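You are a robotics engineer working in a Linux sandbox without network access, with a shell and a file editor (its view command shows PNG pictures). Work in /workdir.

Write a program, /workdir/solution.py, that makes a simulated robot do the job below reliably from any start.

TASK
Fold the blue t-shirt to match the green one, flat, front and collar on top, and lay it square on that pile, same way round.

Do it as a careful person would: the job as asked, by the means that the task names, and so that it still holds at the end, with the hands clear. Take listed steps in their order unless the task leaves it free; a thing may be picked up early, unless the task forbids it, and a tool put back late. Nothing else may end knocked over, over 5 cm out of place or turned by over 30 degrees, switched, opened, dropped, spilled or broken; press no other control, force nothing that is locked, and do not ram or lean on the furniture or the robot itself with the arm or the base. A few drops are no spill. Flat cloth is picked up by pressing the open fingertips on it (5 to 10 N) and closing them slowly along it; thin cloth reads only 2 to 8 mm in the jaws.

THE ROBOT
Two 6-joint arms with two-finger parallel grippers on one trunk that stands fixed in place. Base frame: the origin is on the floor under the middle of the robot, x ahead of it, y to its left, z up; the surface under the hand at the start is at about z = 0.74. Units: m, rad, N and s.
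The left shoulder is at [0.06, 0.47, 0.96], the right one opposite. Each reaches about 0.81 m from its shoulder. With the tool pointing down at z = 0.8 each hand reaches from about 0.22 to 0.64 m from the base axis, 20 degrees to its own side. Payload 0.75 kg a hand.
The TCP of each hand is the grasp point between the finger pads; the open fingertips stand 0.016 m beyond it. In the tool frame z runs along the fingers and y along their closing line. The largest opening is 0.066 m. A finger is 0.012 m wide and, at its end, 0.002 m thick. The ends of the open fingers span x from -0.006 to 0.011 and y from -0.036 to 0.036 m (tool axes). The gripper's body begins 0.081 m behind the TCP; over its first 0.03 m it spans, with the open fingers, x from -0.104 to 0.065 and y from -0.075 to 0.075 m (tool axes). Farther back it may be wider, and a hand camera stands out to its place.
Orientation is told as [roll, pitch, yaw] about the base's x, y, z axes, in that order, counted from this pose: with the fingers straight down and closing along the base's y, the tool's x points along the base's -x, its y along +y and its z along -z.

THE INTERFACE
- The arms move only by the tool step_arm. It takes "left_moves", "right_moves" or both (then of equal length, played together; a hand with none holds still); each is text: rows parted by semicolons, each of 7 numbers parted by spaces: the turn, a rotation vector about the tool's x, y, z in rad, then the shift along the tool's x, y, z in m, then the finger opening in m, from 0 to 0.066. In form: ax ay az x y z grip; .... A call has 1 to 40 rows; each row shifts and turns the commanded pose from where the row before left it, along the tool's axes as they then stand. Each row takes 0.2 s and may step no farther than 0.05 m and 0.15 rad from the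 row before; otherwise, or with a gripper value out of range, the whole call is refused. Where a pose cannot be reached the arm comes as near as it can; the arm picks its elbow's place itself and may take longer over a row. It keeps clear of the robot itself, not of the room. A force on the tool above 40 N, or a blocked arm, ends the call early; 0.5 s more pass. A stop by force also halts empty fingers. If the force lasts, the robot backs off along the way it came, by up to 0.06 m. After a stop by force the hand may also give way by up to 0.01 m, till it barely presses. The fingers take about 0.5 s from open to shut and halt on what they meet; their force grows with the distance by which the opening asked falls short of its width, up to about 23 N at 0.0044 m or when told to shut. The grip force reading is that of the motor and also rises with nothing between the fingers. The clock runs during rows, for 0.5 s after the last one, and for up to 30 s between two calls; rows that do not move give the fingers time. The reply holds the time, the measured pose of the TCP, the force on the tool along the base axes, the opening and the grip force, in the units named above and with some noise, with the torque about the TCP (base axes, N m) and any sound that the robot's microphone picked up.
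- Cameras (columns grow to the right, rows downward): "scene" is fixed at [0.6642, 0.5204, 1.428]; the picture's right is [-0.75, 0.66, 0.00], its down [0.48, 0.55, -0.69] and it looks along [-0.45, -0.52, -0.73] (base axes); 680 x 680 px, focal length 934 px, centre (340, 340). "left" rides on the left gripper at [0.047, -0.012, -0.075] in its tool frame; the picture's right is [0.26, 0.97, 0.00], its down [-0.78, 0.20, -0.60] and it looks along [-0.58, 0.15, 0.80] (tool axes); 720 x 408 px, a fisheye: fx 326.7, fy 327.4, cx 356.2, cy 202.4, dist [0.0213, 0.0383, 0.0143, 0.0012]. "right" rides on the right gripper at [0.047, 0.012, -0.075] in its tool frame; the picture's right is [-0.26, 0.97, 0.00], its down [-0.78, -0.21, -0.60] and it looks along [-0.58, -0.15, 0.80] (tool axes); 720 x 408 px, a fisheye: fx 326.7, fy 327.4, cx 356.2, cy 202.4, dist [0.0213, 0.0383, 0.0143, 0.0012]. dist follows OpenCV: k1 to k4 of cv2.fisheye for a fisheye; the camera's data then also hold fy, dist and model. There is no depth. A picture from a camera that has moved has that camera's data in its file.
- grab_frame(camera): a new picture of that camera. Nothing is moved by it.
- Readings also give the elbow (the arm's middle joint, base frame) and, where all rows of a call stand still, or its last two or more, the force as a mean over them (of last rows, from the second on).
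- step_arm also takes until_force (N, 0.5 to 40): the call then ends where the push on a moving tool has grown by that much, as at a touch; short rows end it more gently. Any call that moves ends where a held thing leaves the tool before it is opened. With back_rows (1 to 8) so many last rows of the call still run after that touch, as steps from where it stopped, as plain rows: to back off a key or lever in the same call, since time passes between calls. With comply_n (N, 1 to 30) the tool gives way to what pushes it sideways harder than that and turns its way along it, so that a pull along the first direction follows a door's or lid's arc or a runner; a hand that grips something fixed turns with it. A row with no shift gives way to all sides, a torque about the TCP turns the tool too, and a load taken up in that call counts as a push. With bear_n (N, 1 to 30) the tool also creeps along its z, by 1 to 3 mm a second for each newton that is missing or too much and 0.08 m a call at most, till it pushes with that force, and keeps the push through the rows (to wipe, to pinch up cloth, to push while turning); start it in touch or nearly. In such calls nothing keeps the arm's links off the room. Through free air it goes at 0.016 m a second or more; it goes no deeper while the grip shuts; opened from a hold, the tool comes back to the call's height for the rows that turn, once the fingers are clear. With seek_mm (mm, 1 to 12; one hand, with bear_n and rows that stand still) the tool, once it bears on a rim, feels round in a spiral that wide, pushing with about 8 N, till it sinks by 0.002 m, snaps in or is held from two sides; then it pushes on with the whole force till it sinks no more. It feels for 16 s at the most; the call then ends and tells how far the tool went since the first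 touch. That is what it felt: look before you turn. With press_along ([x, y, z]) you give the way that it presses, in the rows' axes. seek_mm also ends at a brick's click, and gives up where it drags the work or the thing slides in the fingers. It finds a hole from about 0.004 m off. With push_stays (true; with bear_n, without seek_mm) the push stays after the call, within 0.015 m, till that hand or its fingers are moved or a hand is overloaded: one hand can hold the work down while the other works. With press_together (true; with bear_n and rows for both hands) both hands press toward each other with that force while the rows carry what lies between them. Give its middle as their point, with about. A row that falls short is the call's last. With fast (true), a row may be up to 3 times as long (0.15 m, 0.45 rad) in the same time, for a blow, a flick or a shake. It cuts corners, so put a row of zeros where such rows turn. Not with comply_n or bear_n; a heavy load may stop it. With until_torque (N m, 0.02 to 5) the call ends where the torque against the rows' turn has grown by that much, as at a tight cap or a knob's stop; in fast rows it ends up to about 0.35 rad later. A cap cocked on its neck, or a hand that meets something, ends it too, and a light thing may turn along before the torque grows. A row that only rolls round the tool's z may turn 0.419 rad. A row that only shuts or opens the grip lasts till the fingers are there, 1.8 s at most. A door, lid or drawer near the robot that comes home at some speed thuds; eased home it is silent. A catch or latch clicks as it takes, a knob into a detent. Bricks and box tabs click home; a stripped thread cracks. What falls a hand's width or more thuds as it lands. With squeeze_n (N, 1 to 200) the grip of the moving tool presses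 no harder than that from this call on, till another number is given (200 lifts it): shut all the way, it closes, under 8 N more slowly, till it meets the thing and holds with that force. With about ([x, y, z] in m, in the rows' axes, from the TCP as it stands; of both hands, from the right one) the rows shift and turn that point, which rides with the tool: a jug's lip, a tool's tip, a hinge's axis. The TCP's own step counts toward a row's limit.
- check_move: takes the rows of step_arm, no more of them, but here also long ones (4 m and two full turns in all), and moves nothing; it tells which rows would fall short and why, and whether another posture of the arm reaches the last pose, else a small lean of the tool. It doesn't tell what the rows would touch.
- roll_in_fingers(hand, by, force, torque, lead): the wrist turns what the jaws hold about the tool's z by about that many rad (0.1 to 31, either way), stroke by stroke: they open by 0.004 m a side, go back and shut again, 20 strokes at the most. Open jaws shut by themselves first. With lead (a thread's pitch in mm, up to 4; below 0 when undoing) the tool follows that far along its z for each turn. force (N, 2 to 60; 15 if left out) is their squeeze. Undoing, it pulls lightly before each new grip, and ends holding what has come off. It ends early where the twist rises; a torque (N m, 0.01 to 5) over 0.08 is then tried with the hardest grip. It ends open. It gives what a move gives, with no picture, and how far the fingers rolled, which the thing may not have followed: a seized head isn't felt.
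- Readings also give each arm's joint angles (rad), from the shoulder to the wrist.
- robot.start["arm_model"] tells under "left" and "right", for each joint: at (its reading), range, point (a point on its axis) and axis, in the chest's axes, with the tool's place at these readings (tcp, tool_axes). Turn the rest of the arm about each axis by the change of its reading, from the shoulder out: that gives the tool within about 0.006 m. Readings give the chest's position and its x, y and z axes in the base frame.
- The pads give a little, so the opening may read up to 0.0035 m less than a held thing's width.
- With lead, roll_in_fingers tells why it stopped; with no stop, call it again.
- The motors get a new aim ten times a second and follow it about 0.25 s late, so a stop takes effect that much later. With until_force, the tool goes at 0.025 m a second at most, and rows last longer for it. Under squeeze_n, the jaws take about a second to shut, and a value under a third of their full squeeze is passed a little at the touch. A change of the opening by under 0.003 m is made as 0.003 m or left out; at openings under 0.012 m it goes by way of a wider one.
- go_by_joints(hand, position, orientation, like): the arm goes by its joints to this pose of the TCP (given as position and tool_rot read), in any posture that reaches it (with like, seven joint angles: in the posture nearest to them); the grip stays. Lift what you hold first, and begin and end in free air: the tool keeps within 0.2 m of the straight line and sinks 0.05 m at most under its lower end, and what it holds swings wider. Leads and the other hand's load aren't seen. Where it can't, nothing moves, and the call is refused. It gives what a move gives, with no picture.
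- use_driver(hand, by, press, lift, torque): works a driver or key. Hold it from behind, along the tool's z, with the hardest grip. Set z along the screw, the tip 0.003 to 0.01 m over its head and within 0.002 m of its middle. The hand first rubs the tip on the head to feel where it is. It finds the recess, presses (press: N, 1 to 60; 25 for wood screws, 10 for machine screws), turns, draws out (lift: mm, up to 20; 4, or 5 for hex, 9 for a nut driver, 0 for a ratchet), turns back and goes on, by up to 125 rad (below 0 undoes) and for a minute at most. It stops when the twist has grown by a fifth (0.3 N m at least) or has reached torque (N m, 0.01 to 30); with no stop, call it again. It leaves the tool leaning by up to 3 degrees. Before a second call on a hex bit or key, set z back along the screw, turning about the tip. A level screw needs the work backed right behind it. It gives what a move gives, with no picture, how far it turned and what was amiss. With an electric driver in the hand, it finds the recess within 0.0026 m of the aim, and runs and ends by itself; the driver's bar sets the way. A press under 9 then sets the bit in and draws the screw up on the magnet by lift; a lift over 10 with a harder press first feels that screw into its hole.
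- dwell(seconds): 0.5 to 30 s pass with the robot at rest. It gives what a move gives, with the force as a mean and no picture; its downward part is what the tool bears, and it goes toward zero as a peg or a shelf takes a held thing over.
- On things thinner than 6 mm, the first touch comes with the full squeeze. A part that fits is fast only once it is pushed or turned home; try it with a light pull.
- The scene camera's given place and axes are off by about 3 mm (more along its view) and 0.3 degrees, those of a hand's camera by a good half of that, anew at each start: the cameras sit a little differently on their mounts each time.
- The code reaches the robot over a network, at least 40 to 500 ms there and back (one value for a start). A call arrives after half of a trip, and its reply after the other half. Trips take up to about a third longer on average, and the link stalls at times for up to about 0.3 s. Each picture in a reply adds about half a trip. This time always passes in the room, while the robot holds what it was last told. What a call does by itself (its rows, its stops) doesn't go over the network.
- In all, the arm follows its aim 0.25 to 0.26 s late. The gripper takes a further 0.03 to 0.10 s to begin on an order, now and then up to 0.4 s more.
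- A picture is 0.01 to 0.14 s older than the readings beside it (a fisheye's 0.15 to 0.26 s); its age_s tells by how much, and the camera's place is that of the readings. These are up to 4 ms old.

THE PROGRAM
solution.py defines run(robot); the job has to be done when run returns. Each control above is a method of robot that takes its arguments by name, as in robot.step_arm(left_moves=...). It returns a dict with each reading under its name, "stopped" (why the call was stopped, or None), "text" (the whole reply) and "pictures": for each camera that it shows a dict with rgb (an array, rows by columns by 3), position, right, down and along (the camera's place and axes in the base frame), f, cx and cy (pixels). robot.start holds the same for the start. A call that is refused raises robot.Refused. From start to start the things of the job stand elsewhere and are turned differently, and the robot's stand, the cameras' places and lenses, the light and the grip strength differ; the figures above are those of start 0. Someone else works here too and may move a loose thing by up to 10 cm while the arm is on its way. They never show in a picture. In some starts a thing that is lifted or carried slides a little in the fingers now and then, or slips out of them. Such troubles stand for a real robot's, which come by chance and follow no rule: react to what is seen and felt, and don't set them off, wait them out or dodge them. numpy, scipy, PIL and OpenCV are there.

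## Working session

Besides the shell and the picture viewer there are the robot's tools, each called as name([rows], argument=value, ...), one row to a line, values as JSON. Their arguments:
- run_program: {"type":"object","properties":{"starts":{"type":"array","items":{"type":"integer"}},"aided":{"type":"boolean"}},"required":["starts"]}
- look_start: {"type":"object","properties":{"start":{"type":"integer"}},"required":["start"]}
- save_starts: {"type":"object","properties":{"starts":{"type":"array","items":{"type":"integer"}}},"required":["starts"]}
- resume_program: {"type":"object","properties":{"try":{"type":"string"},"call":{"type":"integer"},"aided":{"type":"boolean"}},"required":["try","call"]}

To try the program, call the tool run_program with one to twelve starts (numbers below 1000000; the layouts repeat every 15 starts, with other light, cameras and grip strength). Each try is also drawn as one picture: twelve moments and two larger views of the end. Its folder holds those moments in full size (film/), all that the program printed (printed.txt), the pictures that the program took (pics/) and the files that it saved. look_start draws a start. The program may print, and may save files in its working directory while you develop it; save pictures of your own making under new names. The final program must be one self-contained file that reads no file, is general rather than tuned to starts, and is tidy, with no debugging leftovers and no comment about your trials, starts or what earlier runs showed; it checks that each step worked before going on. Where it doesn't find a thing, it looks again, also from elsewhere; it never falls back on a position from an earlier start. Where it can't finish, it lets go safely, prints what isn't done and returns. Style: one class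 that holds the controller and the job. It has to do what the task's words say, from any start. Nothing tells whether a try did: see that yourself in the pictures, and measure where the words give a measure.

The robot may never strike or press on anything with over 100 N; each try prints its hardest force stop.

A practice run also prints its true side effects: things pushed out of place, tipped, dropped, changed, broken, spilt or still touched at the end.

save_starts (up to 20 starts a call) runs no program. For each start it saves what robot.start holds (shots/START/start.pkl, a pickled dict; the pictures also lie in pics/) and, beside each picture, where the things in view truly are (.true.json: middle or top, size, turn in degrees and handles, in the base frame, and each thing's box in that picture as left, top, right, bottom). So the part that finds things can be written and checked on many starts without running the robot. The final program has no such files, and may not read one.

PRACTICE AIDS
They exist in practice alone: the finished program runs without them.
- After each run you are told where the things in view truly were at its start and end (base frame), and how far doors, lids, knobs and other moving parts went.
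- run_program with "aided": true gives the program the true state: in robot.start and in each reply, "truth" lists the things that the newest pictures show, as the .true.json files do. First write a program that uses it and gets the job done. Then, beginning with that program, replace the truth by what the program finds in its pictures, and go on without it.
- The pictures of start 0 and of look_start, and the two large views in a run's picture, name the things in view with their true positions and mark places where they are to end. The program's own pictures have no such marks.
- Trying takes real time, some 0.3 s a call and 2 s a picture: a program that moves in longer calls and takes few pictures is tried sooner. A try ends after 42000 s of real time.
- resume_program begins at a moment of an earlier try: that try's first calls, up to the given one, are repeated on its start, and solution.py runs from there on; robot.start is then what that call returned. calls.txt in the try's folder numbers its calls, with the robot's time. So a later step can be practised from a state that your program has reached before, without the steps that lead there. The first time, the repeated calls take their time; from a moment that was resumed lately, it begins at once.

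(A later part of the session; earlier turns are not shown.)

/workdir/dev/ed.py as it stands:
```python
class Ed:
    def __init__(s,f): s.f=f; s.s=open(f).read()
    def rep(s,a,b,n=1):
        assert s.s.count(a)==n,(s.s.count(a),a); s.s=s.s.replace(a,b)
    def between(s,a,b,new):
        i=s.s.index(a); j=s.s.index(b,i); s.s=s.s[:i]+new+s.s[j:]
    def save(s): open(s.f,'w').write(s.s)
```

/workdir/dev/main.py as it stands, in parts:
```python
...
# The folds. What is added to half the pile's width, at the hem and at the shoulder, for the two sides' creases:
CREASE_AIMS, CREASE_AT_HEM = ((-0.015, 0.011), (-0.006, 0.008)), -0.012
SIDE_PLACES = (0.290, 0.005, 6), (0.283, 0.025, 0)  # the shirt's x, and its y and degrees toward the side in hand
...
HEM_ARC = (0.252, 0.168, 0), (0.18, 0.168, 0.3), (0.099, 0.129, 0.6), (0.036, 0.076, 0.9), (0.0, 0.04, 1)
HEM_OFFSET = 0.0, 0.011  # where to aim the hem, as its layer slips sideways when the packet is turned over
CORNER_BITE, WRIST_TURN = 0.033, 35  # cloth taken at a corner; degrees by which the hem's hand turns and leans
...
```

```bash
cd /workdir; sed -n 620,1080p dev/main.py
```

```text
            above = {hand: np.r_[p[:2], TABLE + 0.035 + back / 2, p[3:]] for hand, p in presses.items()}
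            self.move((above, 0.008 + back / 5), ({hand: pose(z=TABLE + 0.01) for hand in presses}, 0.015),
                      (presses, 0.012))
            hard = [hand for hand in presses if np.linalg.norm(self.reply[hand + "_ft_force"]) > 18]
            if hard:
                self.move(({hand: pose(z=self.aim[hand][2] + 0.004) for hand in hard}, 0.01))
            self.set_grip(presses, 0.0)
            shifts = {hand: shift for hand, shift in shifts.items() if not self.holds(hand, thickness * (attempt < 2))}
            if not shifts:
                return True
            self.set_grip(shifts, 0.03)
            self.move(({hand: pose(z=TABLE + 0.05) for hand in shifts}, 0.03))
        return self.let_go()

    def let_go(self):
        """Open both hands and lift them off. Always False, as it ends a step that went wrong."""
        self.set_grip(SIDE, 0.04)
        self.move(self.lifted())
        return False

    def put_down(self, keys):
        """Take what is still held down those of these rising keys that lie below the hands."""
        below = [key for key in keys if key[0]["left"][2] < self.aim["left"][2]]
        if below:
            self.move(*below[::-1])

    def slide(self, poses, centre, shift, turn, depth, spread=0.0):
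        """Press the shut fingers on the cloth and slide it, turning it about a centre."""
        def key(part, z):
            return {hand: pose(centre + part * shift + (1 + part * spread) * turned(p[:2] - centre, part * turn),
                               TABLE + z, p[3] + part * turn, turned(p[4:6], part * turn), 0.0)
                    for hand, p in poses.items()}

        if self.move(self.lifted(), (key(0, 0.10), FREE), (key(0, 0.03), 0.035), (key(0, -depth), 0.015)):
            self.move(*[(key(part, 0.004 - depth), 0.022) for part in (0.25, 0.5, 0.75, 1.0)])
        self.move(self.lifted(TABLE + 0.10))

    # Folding the sides

    def corner_grasp(self, hand, side, shirt, corner, out):
        """How to pinch a corner of the flat shirt: (pose, corner, way out) and the point held, or None."""
        corner, out = place(shirt, corner * [1, side]), turned(unit(out) * [1, side], shirt[2])
        opening = CORNER_BITE + 0.007
        options = sorted(((turn, tilt) for turn in range(-35, 36, 5) for tilt in range(-14, 45, 2)),
                         key=lambda option: option[0] ** 2 + option[1] ** 2)
        for turn, tilt in options:
            yaw = shirt[2] + wrap(bearing(out) - side * np.pi / 2 - shirt[2]) + rad(turn)
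            closing = side * heading(yaw + np.pi / 2)
            inner = corner - CORNER_BITE * unit(out + closing)
            ahead = np.interp(tilt, [-15, 0, 15], [-0.003, 0.004, 0.011])
            p = tilted(inner + closing * (opening / 2 + 0.001) + ahead * heading(yaw), TABLE - 0.01, yaw, tilt, opening)
            reached = strain(hand, p) <= 0 and p[0] > TRUNK_FRONT + 0.04
            if reached and clears_trunk(self.motor_pose(hand, p), self.trunk):
                return (p, corner, closing), np.abs(local(shirt, inner))
        return None

    def side_grasps(self, side, shirt):
        """By hand, the grasps of one side's cuff (by that side's hand) and hem; None if out of reach."""
        grasps = {hand: self.corner_grasp(hand, side, shirt, CUFF_CORNER, (0.27, 0.96)) if s == side
                  else self.corner_grasp(hand, side, shirt, HEM_CORNER, (-1, 1))
                  for hand, s in SIDE.items()}
        return grasps if all(grasps.values()) else None

    def bring_in_reach(self, side, shirt):
        """Slide the shirt by the least that lets both hands pinch one side of it, pressing within any crease."""
        shifts = sorted(((x, y) for x in np.arange(-0.12, 0.13, 0.02) for y in np.arange(-0.12, 0.13, 0.04)),
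                        key=lambda shift: np.hypot(shift[0], 1.5 * shift[1]))
        for shift in map(np.array, shifts):
            if all(self.side_grasps(side, shifted(shirt, shift + (spare, 0))) for spare in (-0.02, 0.012)):
                break
        else:
            raise RuntimeError("the shirt lies out of reach")

        def pressing(u, v):
            spots = {s: (v, 0) if np.isnan(shirt[CREASE[s]][0]) else (0.045, 30) for s in CREASE}
            return {hand: tilted(place(shirt, (u, s * spots[s][0])), TABLE, -s * rad(52), spots[s][1])
                    for hand, s in SIDE.items()}

        def cost(spot):
            strains = [strain(hand, shifted(p, by)) for hand, p in pressing(*spot).items() for by in (0.0, shift)]
            return max(*strains, 0.10) - 0.3 * spot[0] + 0.01 * spot[1]

        ahead = [(0.335, v) for v in np.arange(0.125, 0.21, 0.01)] + [(0.29, 0.125), (0.24, 0.125)]
        u, v = min(ahead, key=cost) if shift[0] >= 0 else (0.08, 0.125)
        self.slide(pressing(u, v), place(shirt, (u, 0)), shift, 0.0, 0.010, spread=0.04)
        return shifted(shirt, shift)

    def fold_side(self, side, shirt, grasps, goal, hem, shoulder):
        """Draw the shirt taut to a goal frame by one side and fold that side in, with its crease at these |v|."""
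        slant = (shoulder - hem) / SHOULDER_U
        drag, arc = [{} for _ in range(5)], [{} for _ in range(5)]
        for hand, (_, (u, v)) in grasps.items():
            cuff = SIDE[hand] == side
            start = self.aim[hand]
            yaw = start[3] + goal[2] - shirt[2]
            over_pile = cuff and side < 0
            height, slack = (0.07, 0.02) if over_pile else (0.035, 0.007) if cuff else (0.022, 0.006)
            end = within_reach(hand, tilted(place(goal, (u, side * (v - slack))), TABLE + height, yaw, grip=0.0))
            for key, part in zip(drag, (0.12, 0.3, 0.5, 0.75, 1.0)):
                key[hand] = start + (end - start) * np.array([part, part, 0, part ** 2, part ** 2, part ** 2, 1])
                key[hand][2] = TABLE + height * min(1, 0.5 + part) + (SAG if cuff or side < 0 else SAG / 3)
            flap = v - hem - slant * u
            last = goal[2] - (0 if cuff else side * rad(WRIST_TURN))
            lean = leaning(0 if cuff else WRIST_TURN, last + side * np.pi / 2)
            peak = flap * (0.82 if cuff else 0.9)
            for key, (part, rise, sag) in zip(arc, ARC):
                xy = place(goal, (u + 2 * flap * slant * part, side * (v - 2 * flap * part)))
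                z = TABLE + max(height * (part < 0.5), peak * rise, 0.028) + SAG * sag
                key[hand] = pose(xy, z, yaw + (last - yaw) * part, lean * part, 0.0)
        unfolded = np.r_[goal, shirt[3:]]
        folded = unfolded.copy()
        folded[CREASE[side]] = 0.0, hem, shoulder
        if self.move(*[(key, 0.025) for key in drag]) and self.move(*[(key, 0.03) for key in arc]):
            self.set_grip(SIDE, 0.03)
            inward = heading(goal[2] - side * np.pi / 2)
            wipes = {hand: (0.02, 0.025) if s == side else (0.04, 0.012) for hand, s in SIDE.items()}
            self.move(({hand: pose(self.aim[hand][:2] + along * inward, self.aim[hand][2] + up)
                        for hand, (along, up) in wipes.items()}, 0.02))
        else:
            self.move(({hand: np.r_[p[:2], TABLE + 0.03, p[3:]] for hand, p in drag[-1].items()}, 0.03))
            self.let_go()
        return self.find_blue(folded, unfolded)

    def fold_sides(self, shirt, width):
        """Fold both sides in to a width.

        The second crease makes up for half of the first one's error at the hem. At the shoulder
        that would put the collar further off the middle.
        """
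        first = -1 if shirt[1] > 0 else 1
        for side, (x, y, angle), crease in zip((first, -first), SIDE_PLACES, width / 2 + np.array(CREASE_AIMS)):
            if side != first:
                crease[0] += np.clip(width / 2 + CREASE_AT_HEM - shirt[CREASE[first]][1], -0.012, 0.012) / 2
            for attempt in range(5):
                grasps = self.side_grasps(side, shirt)
                if grasps is None:
                    shirt = self.find_blue(self.bring_in_reach(side, shirt))
                elif self.pinch(shirt, {hand: grasp for hand, (grasp, _) in grasps.items()}, TABLE + 0.003, 0.011,
                                seen_again=attempt > 1):
                    goal = np.array([x, side * max(y, side * shirt[1] + 0.022), side * rad(angle)])
                    shirt = self.fold_side(side, shirt, grasps, goal, *crease)
                else:
                    shirt = self.find_blue(shirt)
                if not np.isnan(shirt[CREASE[side]]).any():
                    break
            else:
                raise RuntimeError("a side of the shirt could not be folded in")
        return shirt

    # Folding the hem up and turning the packet

    def pinch_end(self, shape, how):
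        """Pinch a folded shape at the end away from the collar. Gives the shape and the places held in its box."""
        for attempt in range(3):
            angle, grasps = box(shape)[0][2], {}
            ahead = int(np.sign(np.cos(angle)))
            for (hand, s), corner in zip(SIDE.items(), fold_end(shape)[::ahead]):
                out = -heading(angle - s * rad(how.splay))
                xy = corner + turned((how.bite, -s * ahead * how.inset), angle) + (how.bite / 2 + 0.007) * out
                p = facing(hand, xy, TABLE, bearing(ahead * heading(angle)), how.tilt, 0.0, how.splay, how.bite + 0.014)
                grasps[hand] = p, corner, out
            if self.pinch(shape, grasps, TABLE + how.rim, 0.003, how.over, 0.04, how.thickness, attempt > 0):
                return shape, {hand: local(box(shape)[0], p[:2]) for hand, (p, _, _) in grasps.items()}
            shape = self.find_blue(shape)
        raise RuntimeError("the end of the folded shirt could not be pinched")

    def between_hands(self):
        """The point midway between the hands, and how far from it each keeps the cloth taut."""
        left, right = self.aim["left"][:2], self.aim["right"][:2]
        return (left + right) / 2, np.linalg.norm(left - right) / 2 + 0.003

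    def fold_hem(self, strip, length):
        """Lift the hem, which draws the collar nearer, and lay it down so that the packet gets this length.

        The hands rise as they took hold, which keeps the strip from turning. Coming down,
        they turn square to it and follow where its collar end has gone.
        """
        def key(u, z, part=0.0, shift=0.0):
            across = turned((skew + part * (0.002 - skew), half), angle)
            return {hand: facing(hand, middle + u * heading(angle) + part * shift + s * across, TABLE + z, angle,
                                 HEM_PINCH.tilt, splay=HEM_PINCH.splay * (1 - part))
                    for hand, s in SIDE.items()}, 0.025 if u < 0 else 0.035

        end = 2 * (LENGTH - np.clip(length, 0.221, 0.25)) - 0.222
        for _ in range(3):
            strip, _ = self.pinch_end(strip, HEM_PINCH)
            angle = box(strip)[0][2]
            middle, half = self.between_hands()
            skew = (self.aim["left"][:2] - middle) @ heading(angle)
            rising = [key(u, z) for u, z in HEM_RISE]
            held = self.move(*rising, rest=2)
            if held:
                drift = 0.6 * self.collar_shift(shifted(strip, -HEM_DRAW * heading(angle))) + turned(HEM_OFFSET, angle)
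                held = self.move(*[key(end - short, z, part, drift) for short, z, part in HEM_ARC])
            if held:
                self.set_grip(SIDE, 0.03)
                self.move(({hand: pose(self.aim[hand][:2] + turned((0.02, 0.02 * s), angle), self.aim[hand][2] + 0.04)
                            for hand, s in SIDE.items()}, 0.02))
            else:
                self.put_down(rising[:2])
                self.let_go()
            cuts = [(FOLDED[0], strip[CREASE[side]][1:].mean(), strip[CREASE[side]][2]) for side in (1, -1)]
            packet = np.r_[strip[:2] - 0.12 * heading(angle), strip[2], np.ravel(cuts)]
            strip = self.find_blue(packet, strip)
            if is_packet(strip):
                return strip
        raise RuntimeError("the hem could not be folded up")

    def turn_packet(self, packet, goal):
        """Turn the packet clockwise on the table, in strokes, until it lies at a goal frame."""
        for _ in range(5):
            frame = box(packet)[0]
            shift, turn = goal[:2] - frame[:2], wrap(goal[2] - frame[2] + rad(120)) - rad(120)
            if abs(turn) < rad(13) and np.abs(shift).max() < 0.022:
                return packet
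            strokes = np.ceil(abs(turn) / rad(110))
            shift, turn = shift / strokes, turn / strokes
            if strokes > 1:
                shift[0] = max(shift[0], 0.41 - frame[0])
            line = rad(85) - 1.08 * turn / 2
            poses = {hand: pose(frame[:2] + 0.066 * s * heading(line), TABLE, line - np.pi / 2, leaning(-21 * s, line))
                     for hand, s in SIDE.items()}
            self.slide(poses, frame[:2], shift, 1.08 * turn, 0.002)
            packet = self.find_blue(carried(packet, frame, frame + np.r_[shift, turn]), packet, give=0.0)
        raise RuntimeError("the folded shirt could not be turned round")

    # Moving the pile

    @staticmethod
    def overreach(frames, size):
        """By how much a pile lies beyond where both hands can lay a shirt on it."""
        far = np.linalg.norm(place(frames, (size[0] / 2 + 0.025, 0.065)) - SHOULDER["left"][:2], axis=-1)
        return np.maximum(far - 0.725, (0.365 - frames[..., 0]) / 3)

    @staticmethod
    def pushed(frames, pushes, part=1.0):
        """Where the pile lies after a part of a push, which is [face, length, turn, slant] along an arc."""
        face, length, turn, slant = np.moveaxis(pushes, -1, 0)
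        course = frames[..., 2] + face + slant + part * turn / 2
        shift = (part * length * np.sinc(part * turn / (2 * np.pi)))[..., None] * heading(course)
        return frames + np.concatenate([shift, (part * turn + 0 * course)[..., None]], -1)

    @staticmethod
    def pusher(frames, size, pushes, gap, tilt):
        """A hand's pose for a push: so far off the face's middle that the pile turns as wanted."""
        face, length, turn, slant = np.moveaxis(pushes, -1, 0)
        depth = np.abs(heading(face)) @ size / 2
        yaw = wrap(frames[..., 2] + face)[..., None]
        offset = -(0.0064 * turn / length + depth * np.sin(slant)) / np.cos(slant)
        xy = frames[..., :2] + turned(np.stack([-depth - gap, offset], -1), yaw[..., 0])
        return np.concatenate([xy, TABLE + 0.008 + 0 * yaw, yaw, leaning(tilt, yaw[..., 0]), OPEN + 0 * yaw], -1)

    def efforts(self, frames, size, pushes):
        """For each hand, a cost for pushes that grows with their length and bend, and steeply out of its reach."""
        cost = 0.02 + pushes[..., 1:] ** [1, 2, 2] @ [0.05, 0.01, 0.1]
        costs = {"left": cost + 0.01, "right": cost}
        for at, gap in ((frames, 0.025), (self.pushed(frames, pushes), 0.0)):
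            poses = [self.pusher(at, size, pushes, gap, tilt) for tilt in (0, 35)]
            cramped = np.maximum(0.275 + 0.075 * np.maximum(np.cos(poses[0][..., 3]), 0) - poses[0][..., 0], 0)
            for hand in SIDE:
                beyond = np.maximum(np.minimum(*(strain(hand, p) for p in poses)), cramped)
                costs[hand] = costs[hand] + 3 * beyond + 80 * beyond ** 2
        return costs

    def plan_push(self, frame, size, cost):
        """The first of the one or two pushes that leave the pile where it costs least, and that frame."""
        def effort(frames, tried):
            return np.minimum(*self.efforts(frames, size, tried).values())

        face, length, bend, slant = qmc.Halton(4, scramble=False).random(12000).T[[2, 0, 1, 3]]
        face, length = np.floor(3 * face - 1) * np.pi / 2, 0.015 + 0.3 * length
        turn = (2 * bend - 1) * np.minimum(length * np.where(face == 0, 4.0, 6.5), 0.9)
        pushes = np.stack([face, length, turn, rad(13 * slant - 5)], -1)
        ends, first, few = self.pushed(frame, pushes), effort(frame, pushes), pushes[:400]
        later = self.pushed(ends[:400, None], few)
        in_two = first[:400, None] + effort(ends[:400, None], few) + cost(later)
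        best = np.r_[first + cost(ends), in_two.ravel()].argmin()
        return np.vstack([pushes, few.repeat(400, 0)])[best], np.vstack([ends, *later])[best]

    def plan_fetch(self, frame, size, limit):
        """The push toward where both hands reach the pile, short of a limit in y, and its left edge there."""
        def edge(frames):
            return np.maximum(*(place(frames, size / 2 * [u, 1])[..., 1] for u in (-1, 1)))

        def cost(ends):
            return (5 * np.maximum(self.overreach(ends, size) + 0.011, 0) + 5 * np.maximum(edge(ends) - limit, 0)
                    + 0.5 * np.maximum(ends[..., 0] - 0.44, 0) + 0.3 * edge(ends) + 0.15 * (ends[..., 2] - rad(9)) ** 2)

        push, end = self.plan_push(frame, size, cost)
        return push, edge(end)

    def push_pile(self, frame, size, push):
        """Push the pile with the open fingers of the hand that has it easier. Gives the frame to expect."""
        def key(part, gap, rise, step):
            tilts = np.arange(-4, 41, 2)
            options = np.array([self.pusher(self.pushed(frame, push, part), size, push, gap, tilt) for tilt in tilts])
            options[:, 2] += rise
            costs = np.maximum(strain(hand, options), 0) + 0.0005 * np.abs(tilts - (20 if push[0] else 0))
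            return {hand: options[costs.argmin()]}, step

        hand, idle = sorted(SIDE, key=self.efforts(frame, size, push).get)
        if self.move(self.lifted(0.92), ({idle: self.parked(idle)}, FREE),
                     key(0, 0.04, 0.15, FREE), key(0, 0.04, 0.04, 0.04), key(0, 0.04, -0.003, 0.02)):
            self.move(*[key(part, 0.005, 0.0, 0.02) for part in np.linspace(0, 1, int(push[1] / 0.018) + 2)])
        self.move(key(1, 0.03, 0.004, 0.02), key(1, 0.04, 0.15, 0.04))
        return self.pushed(frame, push)

    def fetch_pile(self, pile, limit):
        """Push the pile until both hands reach it. Gives its shape."""
        for _ in range(4):
            frame, size = box(pile)
            if self.overreach(frame, size) < 0:
                break
            expected = self.push_pile(frame, size, self.plan_fetch(frame, size, limit)[0])
            pile = self.find_pile(carried(pile, frame, expected))
        return pile

    def return_pile(self, pile, home, top, colour):
        """Push the pile back to where it lay, following it by the shirt on top."""
        def distance(ends):
            return np.linalg.norm((ends - home) * [1, 1, 0.07], axis=-1)

        frame, size = box(pile)
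        for _ in range(7):
            if distance(frame) < 0.028:
                break
            push, _ = self.plan_push(frame, size, lambda ends: 2 * distance(ends))
            before, expected = box(top)[0], self.push_pile(frame, size, push)
            top = self.find_pile(carried(top, frame, expected), colour, give=0.0)
            frame = carried(frame, before, box(top)[0])
        if distance(frame) > 0.042:
            raise RuntimeError("the pile is not back in its place")

    # Laying the packet on the pile

    @staticmethod
    def holding(frame, spots, u, z, pitch, hanging=0.0, wider=0.0):
        """The poses of both hands at the packet's fold, at these spots of a frame, moved along it by u.

        While the packet hangs, the hands tilt further toward each other, which keeps its sides from flaring.
        """
        return {hand: facing(hand, place(frame, spots[hand] + (u, s * wider)), z, wrap(frame[2]),
                             FOLD_PINCH.tilt + hanging * HANG_TILT, pitch, hanging * HANG_SPLAY)
                for hand, s in SIDE.items()}

    def lift_packet(self, packet, height):
        """Lift the packet by its fold till it hangs. Gives its shape and the spots held, once it is turned over."""
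        for _ in range(3):
            packet, held = self.pinch_end(packet, FOLD_PINCH)
            angle, middle = box(packet)[0][2], sum(held.values()) / 2
            between, half = self.between_hands()
            across = half * unit(held["left"] - held["right"])
            spots = {hand: (middle + s * across) * [1, -1] for hand, s in SIDE.items()}
            over = np.r_[between + turned(middle, angle), angle + np.pi]
            way = (0.0, 0.79, 0.2, 0.0), (-0.01, 0.87, 0.5, 0.3), (-0.027, 0.94, 0.8, 0.7), (-0.04, height, 1.0, 1.0)
            keys = [(self.holding(over, spots, u, z, HANG_PITCH * part, hanging), 0.03) for u, z, part, hanging in way]
            if self.move(*keys) and all(map(self.holds, SIDE)):
                return packet, spots
            self.put_down([(self.holding(over, spots, 0.0, TABLE + 0.025, 0.0), 0.02)] + keys)
            self.let_go()
            packet = self.find_blue(packet)
        raise RuntimeError("the folded shirt keeps slipping out of the fingers")

    def laying(self, aim, spots, hang, far):
        """The keys that take the packet from where it hangs, beyond a frame on the pile, to lying in that frame."""
        keys = [(self.holding(aim, spots, far, PILE_TOP + hang + 0.03, HANG_PITCH, 1.0), 0.025)]
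        for part, hanging in ((0.04, 1), (0.2, 1), (0.4, 0.9), (0.6, 0.65), (0.78, 0.35), (0.92, 0.1), (1.0, 0)):
            height = (1 - part + np.sqrt(1 - part ** 2) * (1 - 0.3 * part ** 2)) / 2
            z = PILE_TOP + 0.022 + hang * height - 0.035 * (1 - part)
            keys.append((self.holding(aim, spots, far * (1 - part), z, HANG_PITCH - 13 * part, hanging), 0.022))
        return keys

    def lay_on_pile(self, packet, pile):
        """Lay the packet on the pile, front up, and lift and lay it anew while it comes askew. Gives its shape."""
        frame, size = box(pile)
        aim = np.r_[place(frame, LAY_OFFSET[:2]), frame[2] + LAY_OFFSET[2]]
        length = box(packet)[1][0]
        hang, far = length - 0.006, (size[0] + length) / 2 + 0.019
        packet, spots = self.lift_packet(packet, PILE_TOP + hang + 0.03)
        for attempt in range(3):
            keys = self.laying(aim, spots, hang, far)
            if not (self.move(keys[0], rest=2) and self.move(*keys[1:4])):
                self.move(({hand: pose(z=PILE_TOP + 0.06) for hand in SIDE}, 0.03))
                self.let_go()
                raise RuntimeError("the folded shirt slipped out of the fingers on its way")
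            held = self.move(*keys[4:], rest=1)
            miss = self.sideways_miss(frame) if held and attempt < 2 else 0.0
            if abs(miss) < ASKEW or not self.move(*keys[-2::-1]):
                break
            pivot = np.r_[place(aim, (-0.15, 0.0)), aim[2]]
            aim = carried(aim, pivot, pivot - (0.0, 0.0, miss / 0.25))
        self.put_down(keys[::-1])
        self.set_grip(SIDE, 0.05)
        self.move((self.holding(aim, spots, -0.025, PILE_TOP + 0.05, HANG_PITCH - 13, wider=0.012), 0.015),
                  (self.holding(aim, spots, -0.025, 0.92, 0.0, wider=0.04), 0.04))
        return self.find_pile(carried(packet, box(packet)[0], frame), BLUE)

    @staticmethod
    def lies_square(top, pile):
        """Whether a shape has the pile's size and turn and lies on its edges."""
        (frame, size), (upper, upper_size) = box(pile), box(top)
        larger = np.abs(upper_size - size)
        edges = np.abs(local(frame, upper[:2])) + larger / 2
        return max(*larger, *edges) < TOLERANCE and abs(wrap(upper[2] - frame[2])) < rad(10)

    # The job

    def stack(self, packet, pile):
        """Fetch the pile, lay the packet on it and, whatever comes of that, push the pile back."""
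        home = box(pile)[0]
        self.to_do.append("put the pile back")
        pile = self.fetch_pile(pile, outline(packet)[:, 1].min() - 0.03)
        top, colour = pile, GREEN
        try:
            if self.overreach(*box(pile)) > 0.01:
                raise RuntimeError("the pile could not be pushed within reach of both hands")
            top, colour = self.lay_on_pile(packet, pile), BLUE
            if not self.lies_square(top, pile):
                raise RuntimeError("the shirt lies on the pile, but not true to its edges")
            self.to_do.pop(0)
        finally:
            self.return_pile(pile, home, top, colour)
            self.to_do.pop()

    def do_job(self):
        shirt, pile = self.find_shirt_and_pile()
        frame, size = box(pile)
        strip = self.fold_sides(shirt, size[1])
        self.to_do.pop(0)
        packet = self.fold_hem(strip, size[0])
        self.to_do.pop(0)
        beside = max(0.09, self.plan_fetch(frame, size, 0.02)[1] + 0.14)
        packet = self.turn_packet(packet, np.array([0.375, beside, np.pi]))
        self.stack(packet, self.find_pile(pile))

    def run(self):
        try:
            self.do_job()
        except (RuntimeError, self.robot.Refused) as trouble:
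            print(f"Not done: {', '.join(self.to_do)} ({trouble}).")
            self.let_go()
        self.move(self.lifted(0.95), ({hand: self.parked(hand) for hand in SIDE}, FREE))


def run(robot):
    ShirtFolder(robot).run()
```

```bash
cd /workdir/dev; cat un.py; cat prof.py; cat ends/025.txt; ls ../runs/025_start81
```

```text
import sys,glob,json,numpy as np,cv2
from geo import *
from sheet import bright,tile
import main as M
from scipy.spatial.transform import Rotation as Rot
MOUNT={'left':(np.array([0.047,-0.012,-0.075]),np.array([[0.26,0.97,0],[-0.78,0.20,-0.60],[-0.58,0.15,0.80]]).T),'right':(np.array([0.047,0.012,-0.075]),np.array([[-0.26,0.97,0],[-0.78,-0.21,-0.60],[-0.58,-0.15,0.80]]).T)}
def pics(run):
    out=[]
    for j in sorted(glob.glob(f'/workdir/runs/{run}/pics/*.json')):
        b=j.split('/')[-1][:-5]
        if b.startswith('000') or b.endswith('true'): continue
        out.append((b.split('_')[1],j))
    return out
def pic(j):
    p=json.load(open(j)); p['rgb']=cv2.imread(j[:-4]+'png')[:,:,::-1].copy(); return p
class Replay(M.ShirtFolder):
    def __init__(s,run):
        s.list=pics(run); s.robot=s; s.rays={}; s.fingers={}; s.joint_errors={h:np.zeros(6) for h in M.SIDE}; s.reply={}; s.sent={h:M.pose(yaw=0.0,grip=M.OPEN) for h in M.SIDE}
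        v=[s.view(i) for i in range(9)]; s.shirt=s.calibrate(v,s.search(v,M.BLUE,M.TABLE,np.r_[0,0,0,M.LIES_OPEN,M.LIES_OPEN],60))
    def grab_frame(s,camera): return {'pictures':{camera:s.p}}
    def view(s,i,close=False):
        c,j=s.list[i]; s.p=p=pic(j)
        if c in MOUNT:
            R=Rot.from_matrix(camR(p)@MOUNT[c][1].T).as_matrix(); s.reply.update({c+'_position':np.array(p['position'])-R@MOUNT[c][0],c+'_tool_rot':Rot.from_matrix(R@M.POINTING_DOWN).as_euler('xyz'),c+'_opening':M.OPEN})
        v=s.look(c,close); v['pic']=p; v['R'],v['C']=v['axes'],v['place']
        if c in MOUNT:
            tw=s.joint_errors[c]@v['twists']; T=Rot.from_rotvec(tw[:3]).as_matrix(); v['R'],v['C']=T@v['axes'],v['tip']+tw[3:]+T@(v['place']-v['tip'])
        return v
def inframe(v,fr,z,half=0.16,res=0.001,what='rgb'):
    U,W=np.meshgrid(np.arange(half,-half,-res),np.arange(half,-half,-res),indexing='ij'); P=M.place(fr,np.stack([U,W],-1))
    uv=project(v['pic'],np.dstack([P,np.full_like(U,z)]),v['R'],v['C']).astype(np.float32)
    return cv2.remap(bright(v['pic']['rgb']) if what=='rgb' else v['labels'],uv[...,0],uv[...,1],cv2.INTER_LINEAR if what=='rgb' else cv2.INTER_NEAREST)
if __name__=='__main__':
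    n=sys.argv[1]; ims=[]
    for l in open(f'ends/{n}.txt'):
        a=l.split(); k=a[0]; a=np.array(a[1:],float); f=Replay(f'{n}_start{k}'); fr=np.r_[a[4:6],np.radians(a[6]+90)]
        vs=[f.view(-2),f.view(-1)]; g=np.r_[0,0,0,M.FOLDED,M.FOLDED]; sh,share=f.measure(vs,M.BLUE,[0.790],M.carried(g,M.box(g)[0],fr),20)
        # collar alone fixes the picture against the true neck
        pts=f.edge_points(vs[1:],M.BLUE,[0.783])[0]; nk=M.place(sh,(0.436,0)); pts=pts[np.linalg.norm(pts-nk,axis=1)<0.065]
        x=M.robust_fit(lambda x:M.distances(M.outline(sh),pts-0.02*x),2); off=nk+0.02*x-a[2:4]; fr2=M.shifted(fr,off)
        im=inframe(vs[1],fr2,0.792); m=inframe(vs[1],fr2,0.792,what='l'); blue=(m==M.BLUE).astype(np.uint8); blue=cv2.morphologyEx(blue,cv2.MORPH_OPEN,np.ones((3,3)))
        c=max(cv2.findContours(blue,cv2.RETR_EXTERNAL,cv2.CHAIN_APPROX_NONE)[0],key=cv2.contourArea); hull=cv2.fillPoly(blue*0,[c],1); uv=160-c[:,0,::-1]
        e=[uv[:,0].max()-114.5,-uv[:,0].min()-114.5,uv[:,1].max()-94.5,-uv[:,1].min()-94.5]; (cx,cy),(w,h),ang=cv2.minAreaRect(c); ang=(ang+45)%90-45
        rows=np.where(hull.any(1))[0]; rr=rows[25:-12]; Lp=np.array([160-np.where(hull[r])[0].min() for r in rr]); Rp=np.array([np.where(hull[r])[0].max()-160 for r in rr])
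        tilt=np.polyfit(rr,(Lp-Rp)/2,1)[0]*(rr-rr.mean()); stick=max((Lp-tilt).max()-np.median(Lp-tilt),(Rp+tilt).max()-np.median(Rp+tilt))
        nv=M.local(fr,a[2:4])*1000; mid=M.local(fr,a[:2])*1000
        print(f'{k} size {e[0]+e[1]+229:.0f}x{e[2]+e[3]+189:.0f} (body {np.median(Lp+Rp):.0f}) edges far {e[0]:+.0f} near {e[1]:+.0f} L {e[2]:+.0f} R {e[3]:+.0f} | turn {-ang:+.1f} fill {hull.sum()/w/h:.2f} out {stick:.0f} | neck u {nv[0]:.0f} v {nv[1]:+.0f} off-middle {nv[1]-(e[2]-e[3])/2:+.0f} | mid {mid.round()} cam {np.round(off*1000)}')
        cv2.rectangle(im,(160-94,160-114),(160+94,160+114),(0,200,0),1); cv2.putText(im,k,(5,15),0,0.5,(255,0,0),1); cv2.circle(im,(int(160-nv[1]),int(160-nv[0])),2,(255,0,0),-1); ims.append(cv2.resize(im,None,fx=1.2,fy=1.2,interpolation=cv2.INTER_CUBIC))
    tile(ims,4)
# half-width profiles of the final packet about its own axis (neck to middle of the fold), from the picture taken right after the lay or at the end
import sys,numpy as np,cv2
import main as M
from geo import project
def prof(v,pic,R,C,fr,z=0.795):
    U,W=np.meshgrid(np.arange(0.16,-0.16,-0.001),np.arange(0.16,-0.16,-0.001),indexing='ij'); P=M.place(fr,np.stack([U,W],-1))
    uv=project(pic,np.dstack([P,np.full_like(U,z)]),R,C).astype(np.float32); m=cv2.remap(v['labels'],uv[...,0],uv[...,1],cv2.INTER_NEAREST)
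    b=cv2.morphologyEx((m==M.BLUE).astype(np.uint8),cv2.MORPH_OPEN,np.ones((3,3))); out=[]
    for u in(85,60,30,0,-40,-80):
        x=np.where(b[160-u])[0]; out.append((160-x.min(),x.max()-160))
    return np.array(out)
def ownframe(sh):
    near=M.fold_end(sh).mean(0); nk=M.place(sh,(0.436,0)); a=M.bearing(nk-near); return np.r_[nk-0.1*M.heading(a),a]
for n in sys.argv[1:]:
    A=[]
    if n in('021','025','026','027','028'):
        from un import Replay
        for l in open(f'ends/{n}.txt'):
            a=l.split(); k=a[0]; a=np.array(a[1:],float); f=Replay(f'{n}_start{k}'); fr=np.r_[a[4:6],np.radians(a[6]+90)]
            vs=[f.view(-2),f.view(-1)]; g=np.r_[0,0,0,M.FOLDED,M.FOLDED]; sh,_=f.measure(vs,M.BLUE,[0.790],M.carried(g,M.box(g)[0],fr),20); v=vs[1]
            A.append((k,prof(v,v['pic'],v['R'],v['C'],ownframe(sh))))
    else:
        from sil import *
        for r in runs(n):
            if "Tdown" not in [e["tag"] for e in load(r)] or r in('022_start46','022_start53'): continue
            E,pile,top=data(r); v=view(folder(),top); A.append((r[9:],prof(v,top['pic'],*cam(top),ownframe(top['fit']['shape']))))
    for k,p in A: print(n,k,'L',p[:,0],'R',p[:,1],'max',p[:,0].max()+p[:,1].max())
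    P=np.array([p for _,p in A]); mx=P.max(1).sum(1); print(n,'MEAN L',P.mean(0)[:,0].round(),'R',P.mean(0)[:,1].round(),'sd',P.std(0).T.round().tolist(),'max',mx.mean().round(),mx.std().round())
81 0.443 -0.35 0.559 -0.309 0.47 -0.346 -72
82 0.454 -0.416 0.566 -0.449 0.467 -0.418 -105
83 0.377 -0.334 0.49 -0.33 0.398 -0.327 -89
84 0.424 -0.299 0.541 -0.302 0.439 -0.306 -92
85 0.411 -0.254 0.523 -0.243 0.42 -0.25 -87
86 0.441 -0.279 0.555 -0.315 0.45 -0.283 -110
87 0.505 -0.314 0.622 -0.289 0.52 -0.321 -85
88 0.378 -0.256 0.499 -0.235 0.396 -0.256 -85
89 0.443 -0.406 0.555 -0.421 0.453 -0.416 -102
90 0.478 -0.252 0.592 -0.238 0.493 -0.247 -80
93 0.459 -0.253 0.566 -0.306 0.471 -0.26 -111
95 0.439 -0.452 0.539 -0.39 0.451 -0.441 -57
calls.txt
film
film.png
pics
printed.txt
solution.py
```

```bash
cd /workdir/dev; export PYTHONPATH=.:$PYTHONPATH; python3 un.py 025; python3 prof.py 023 024 025 | grep MEAN
```

```text
81 size 241x192 (body 187) edges far -6 near +18 L +6 R -4 | turn +3.2 fill 0.91 out 4 | neck u 96 v +8 off-middle +3 | mid [-27.   5.] cam [-3.  2.]
82 size 230x213 (body 198) edges far -0 near +2 L +8 R +16 | turn -1.2 fill 0.88 out 7 | neck u 104 v -4 off-middle -1 | mid [-13.  -1.] cam [-10.   2.]
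83 size 224x201 (body 190) edges far -12 near +6 L -0 R +12 | turn +1.6 fill 0.90 out 6 | neck u 92 v -5 off-middle +2 | mid [-21.  -7.] cam [-2. -1.]
84 size 237x197 (body 186) edges far -0 near +8 L +10 R -2 | turn -1.5 fill 0.89 out 7 | neck u 102 v +8 off-middle +1 | mid [-15.   6.] cam [2. 3.]
85 size 232x199 (body 190) edges far -0 near +4 L +6 R +4 | turn +2.1 fill 0.90 out 4 | neck u 103 v +2 off-middle +1 | mid [-9. -4.] cam [-6. -8.]
86 size 236x210 (body 200) edges far +4 near +2 L +6 R +14 | turn -0.0 fill 0.88 out 8 | neck u 110 v +6 off-middle +10 | mid [-10.   1.] cam [ 6. -1.]
87 size 230x215 (body 202) edges far +2 near -0 L +16 R +10 | turn +2.7 fill 0.88 out 10 | neck u 104 v +23 off-middle +19 | mid [-14.   8.] cam [10.  2.]
88 size 240x198 (body 190) edges far +0 near +10 L +6 R +4 | turn +2.0 fill 0.91 out 4 | neck u 104 v +12 off-middle +11 | mid [-18.   2.] cam [3. 2.]
89 size 233x207 (body 192) edges far +2 near +2 L +16 R +2 | turn +1.0 fill 0.87 out 9 | neck u 101 v +16 off-middle +9 | mid [-12.   8.] cam [-3. -4.]
90 size 234x217 (body 195) edges far -4 near +10 L +6 R +22 | turn +2.1 fill 0.85 out 14 | neck u 99 v -8 off-middle -1 | mid [-16.  -2.] cam [-1.  3.]
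93 size 240x193 (body 178) edges far +6 near +6 L +2 R +2 | turn -5.5 fill 0.88 out 6 | neck u 105 v -9 off-middle -9 | mid [-14.   2.] cam [ 2. -2.]
95 size 233x201 (body 192) edges far -2 near +6 L +2 R +10 | turn -0.0 fill 0.89 out 5 | neck u 102 v -5 off-middle -2 | mid [-16.  -3.] cam [-7. -3.]
023 MEAN L [95. 96. 95. 93. 90. 89.] R [87. 94. 95. 93. 90. 87.] sd [[5.0, 6.0, 5.0, 4.0, 4.0, 3.0], [3.0, 9.0, 6.0, 4.0, 4.0, 4.0]] max 193.0 7.0
024 MEAN L [ 96. 103. 106. 102.  96.  91.] R [83. 86. 87. 87. 86. 86.] sd [[5.0, 6.0, 9.0, 7.0, 6.0, 4.0], [9.0, 9.0, 8.0, 5.0, 4.0, 4.0]] max 196.0 7.0
025 MEAN L [95. 96. 96. 94. 90. 91.] R [ 96. 100. 102. 100.  96.  91.] sd [[6.0, 5.0, 4.0, 3.0, 3.0, 2.0], [6.0, 6.0, 7.0, 7.0, 6.0, 5.0]] max 200.0 8.0
```

View /tmp/a.png

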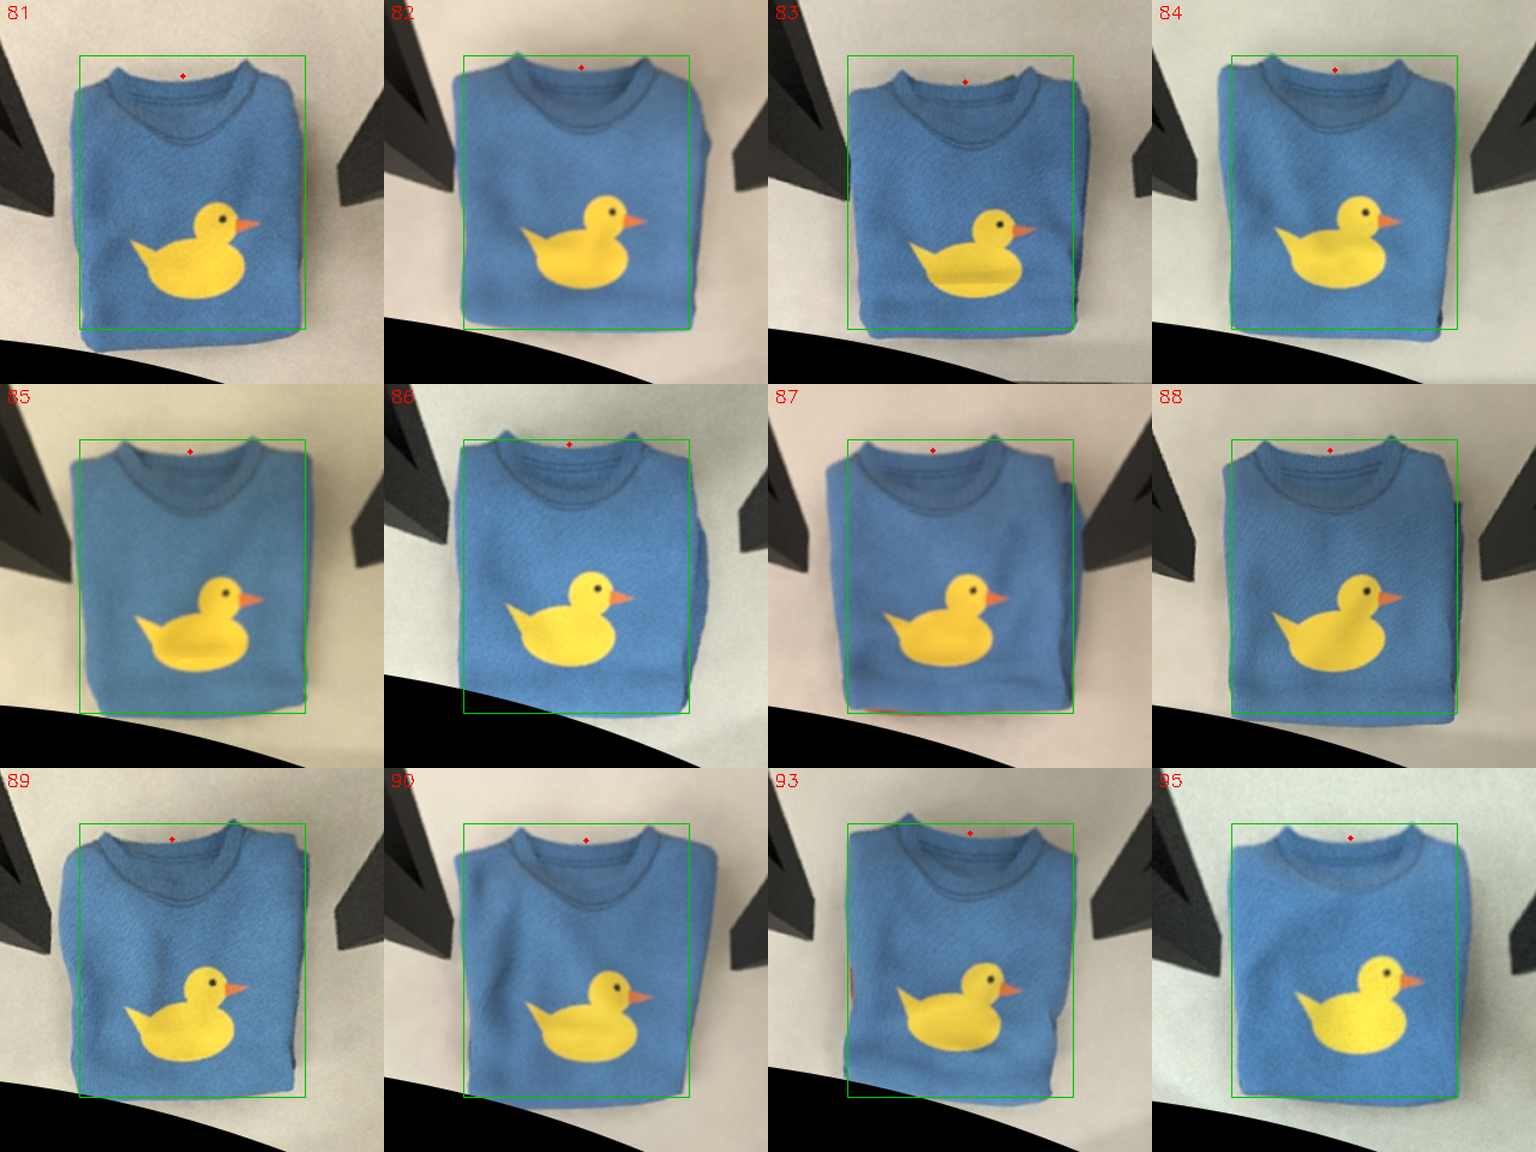

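```bash
cd /workdir/dev; export PYTHONPATH=.:$PYTHONPATH; python3 - <<'E'
from ed import Ed
e=Ed('main.py')
e.rep("CREASE_AIMS, CREASE_AT_HEM = ((-0.015, 0.011), (-0.006, 0.008)), -0.012","CREASE_AIMS, CREASE_AT_HEM = ((-0.016, 0.007), (-0.008, 0.004)), -0.013")
e.rep("HEM_OFFSET = 0.0, 0.011","HEM_OFFSET = 0.0, 0.007")
e.save()
E
cp main.py main26.py; cp main.py ../solution.py; diff main25.py main.py; python3 -c "import ast;ast.parse(open('/workdir/solution.py').read())"
```

```text
53c53
< CREASE_AIMS, CREASE_AT_HEM = ((-0.015, 0.011), (-0.006, 0.008)), -0.012
---
> CREASE_AIMS, CREASE_AT_HEM = ((-0.016, 0.007), (-0.008, 0.004)), -0.013
60c60
< HEM_OFFSET = 0.0, 0.011  # where to aim the hem, as its layer slips sideways when the packet is turned over
---
> HEM_OFFSET = 0.0, 0.007  # where to aim the hem, as its layer slips sideways when the packet is turned over
```

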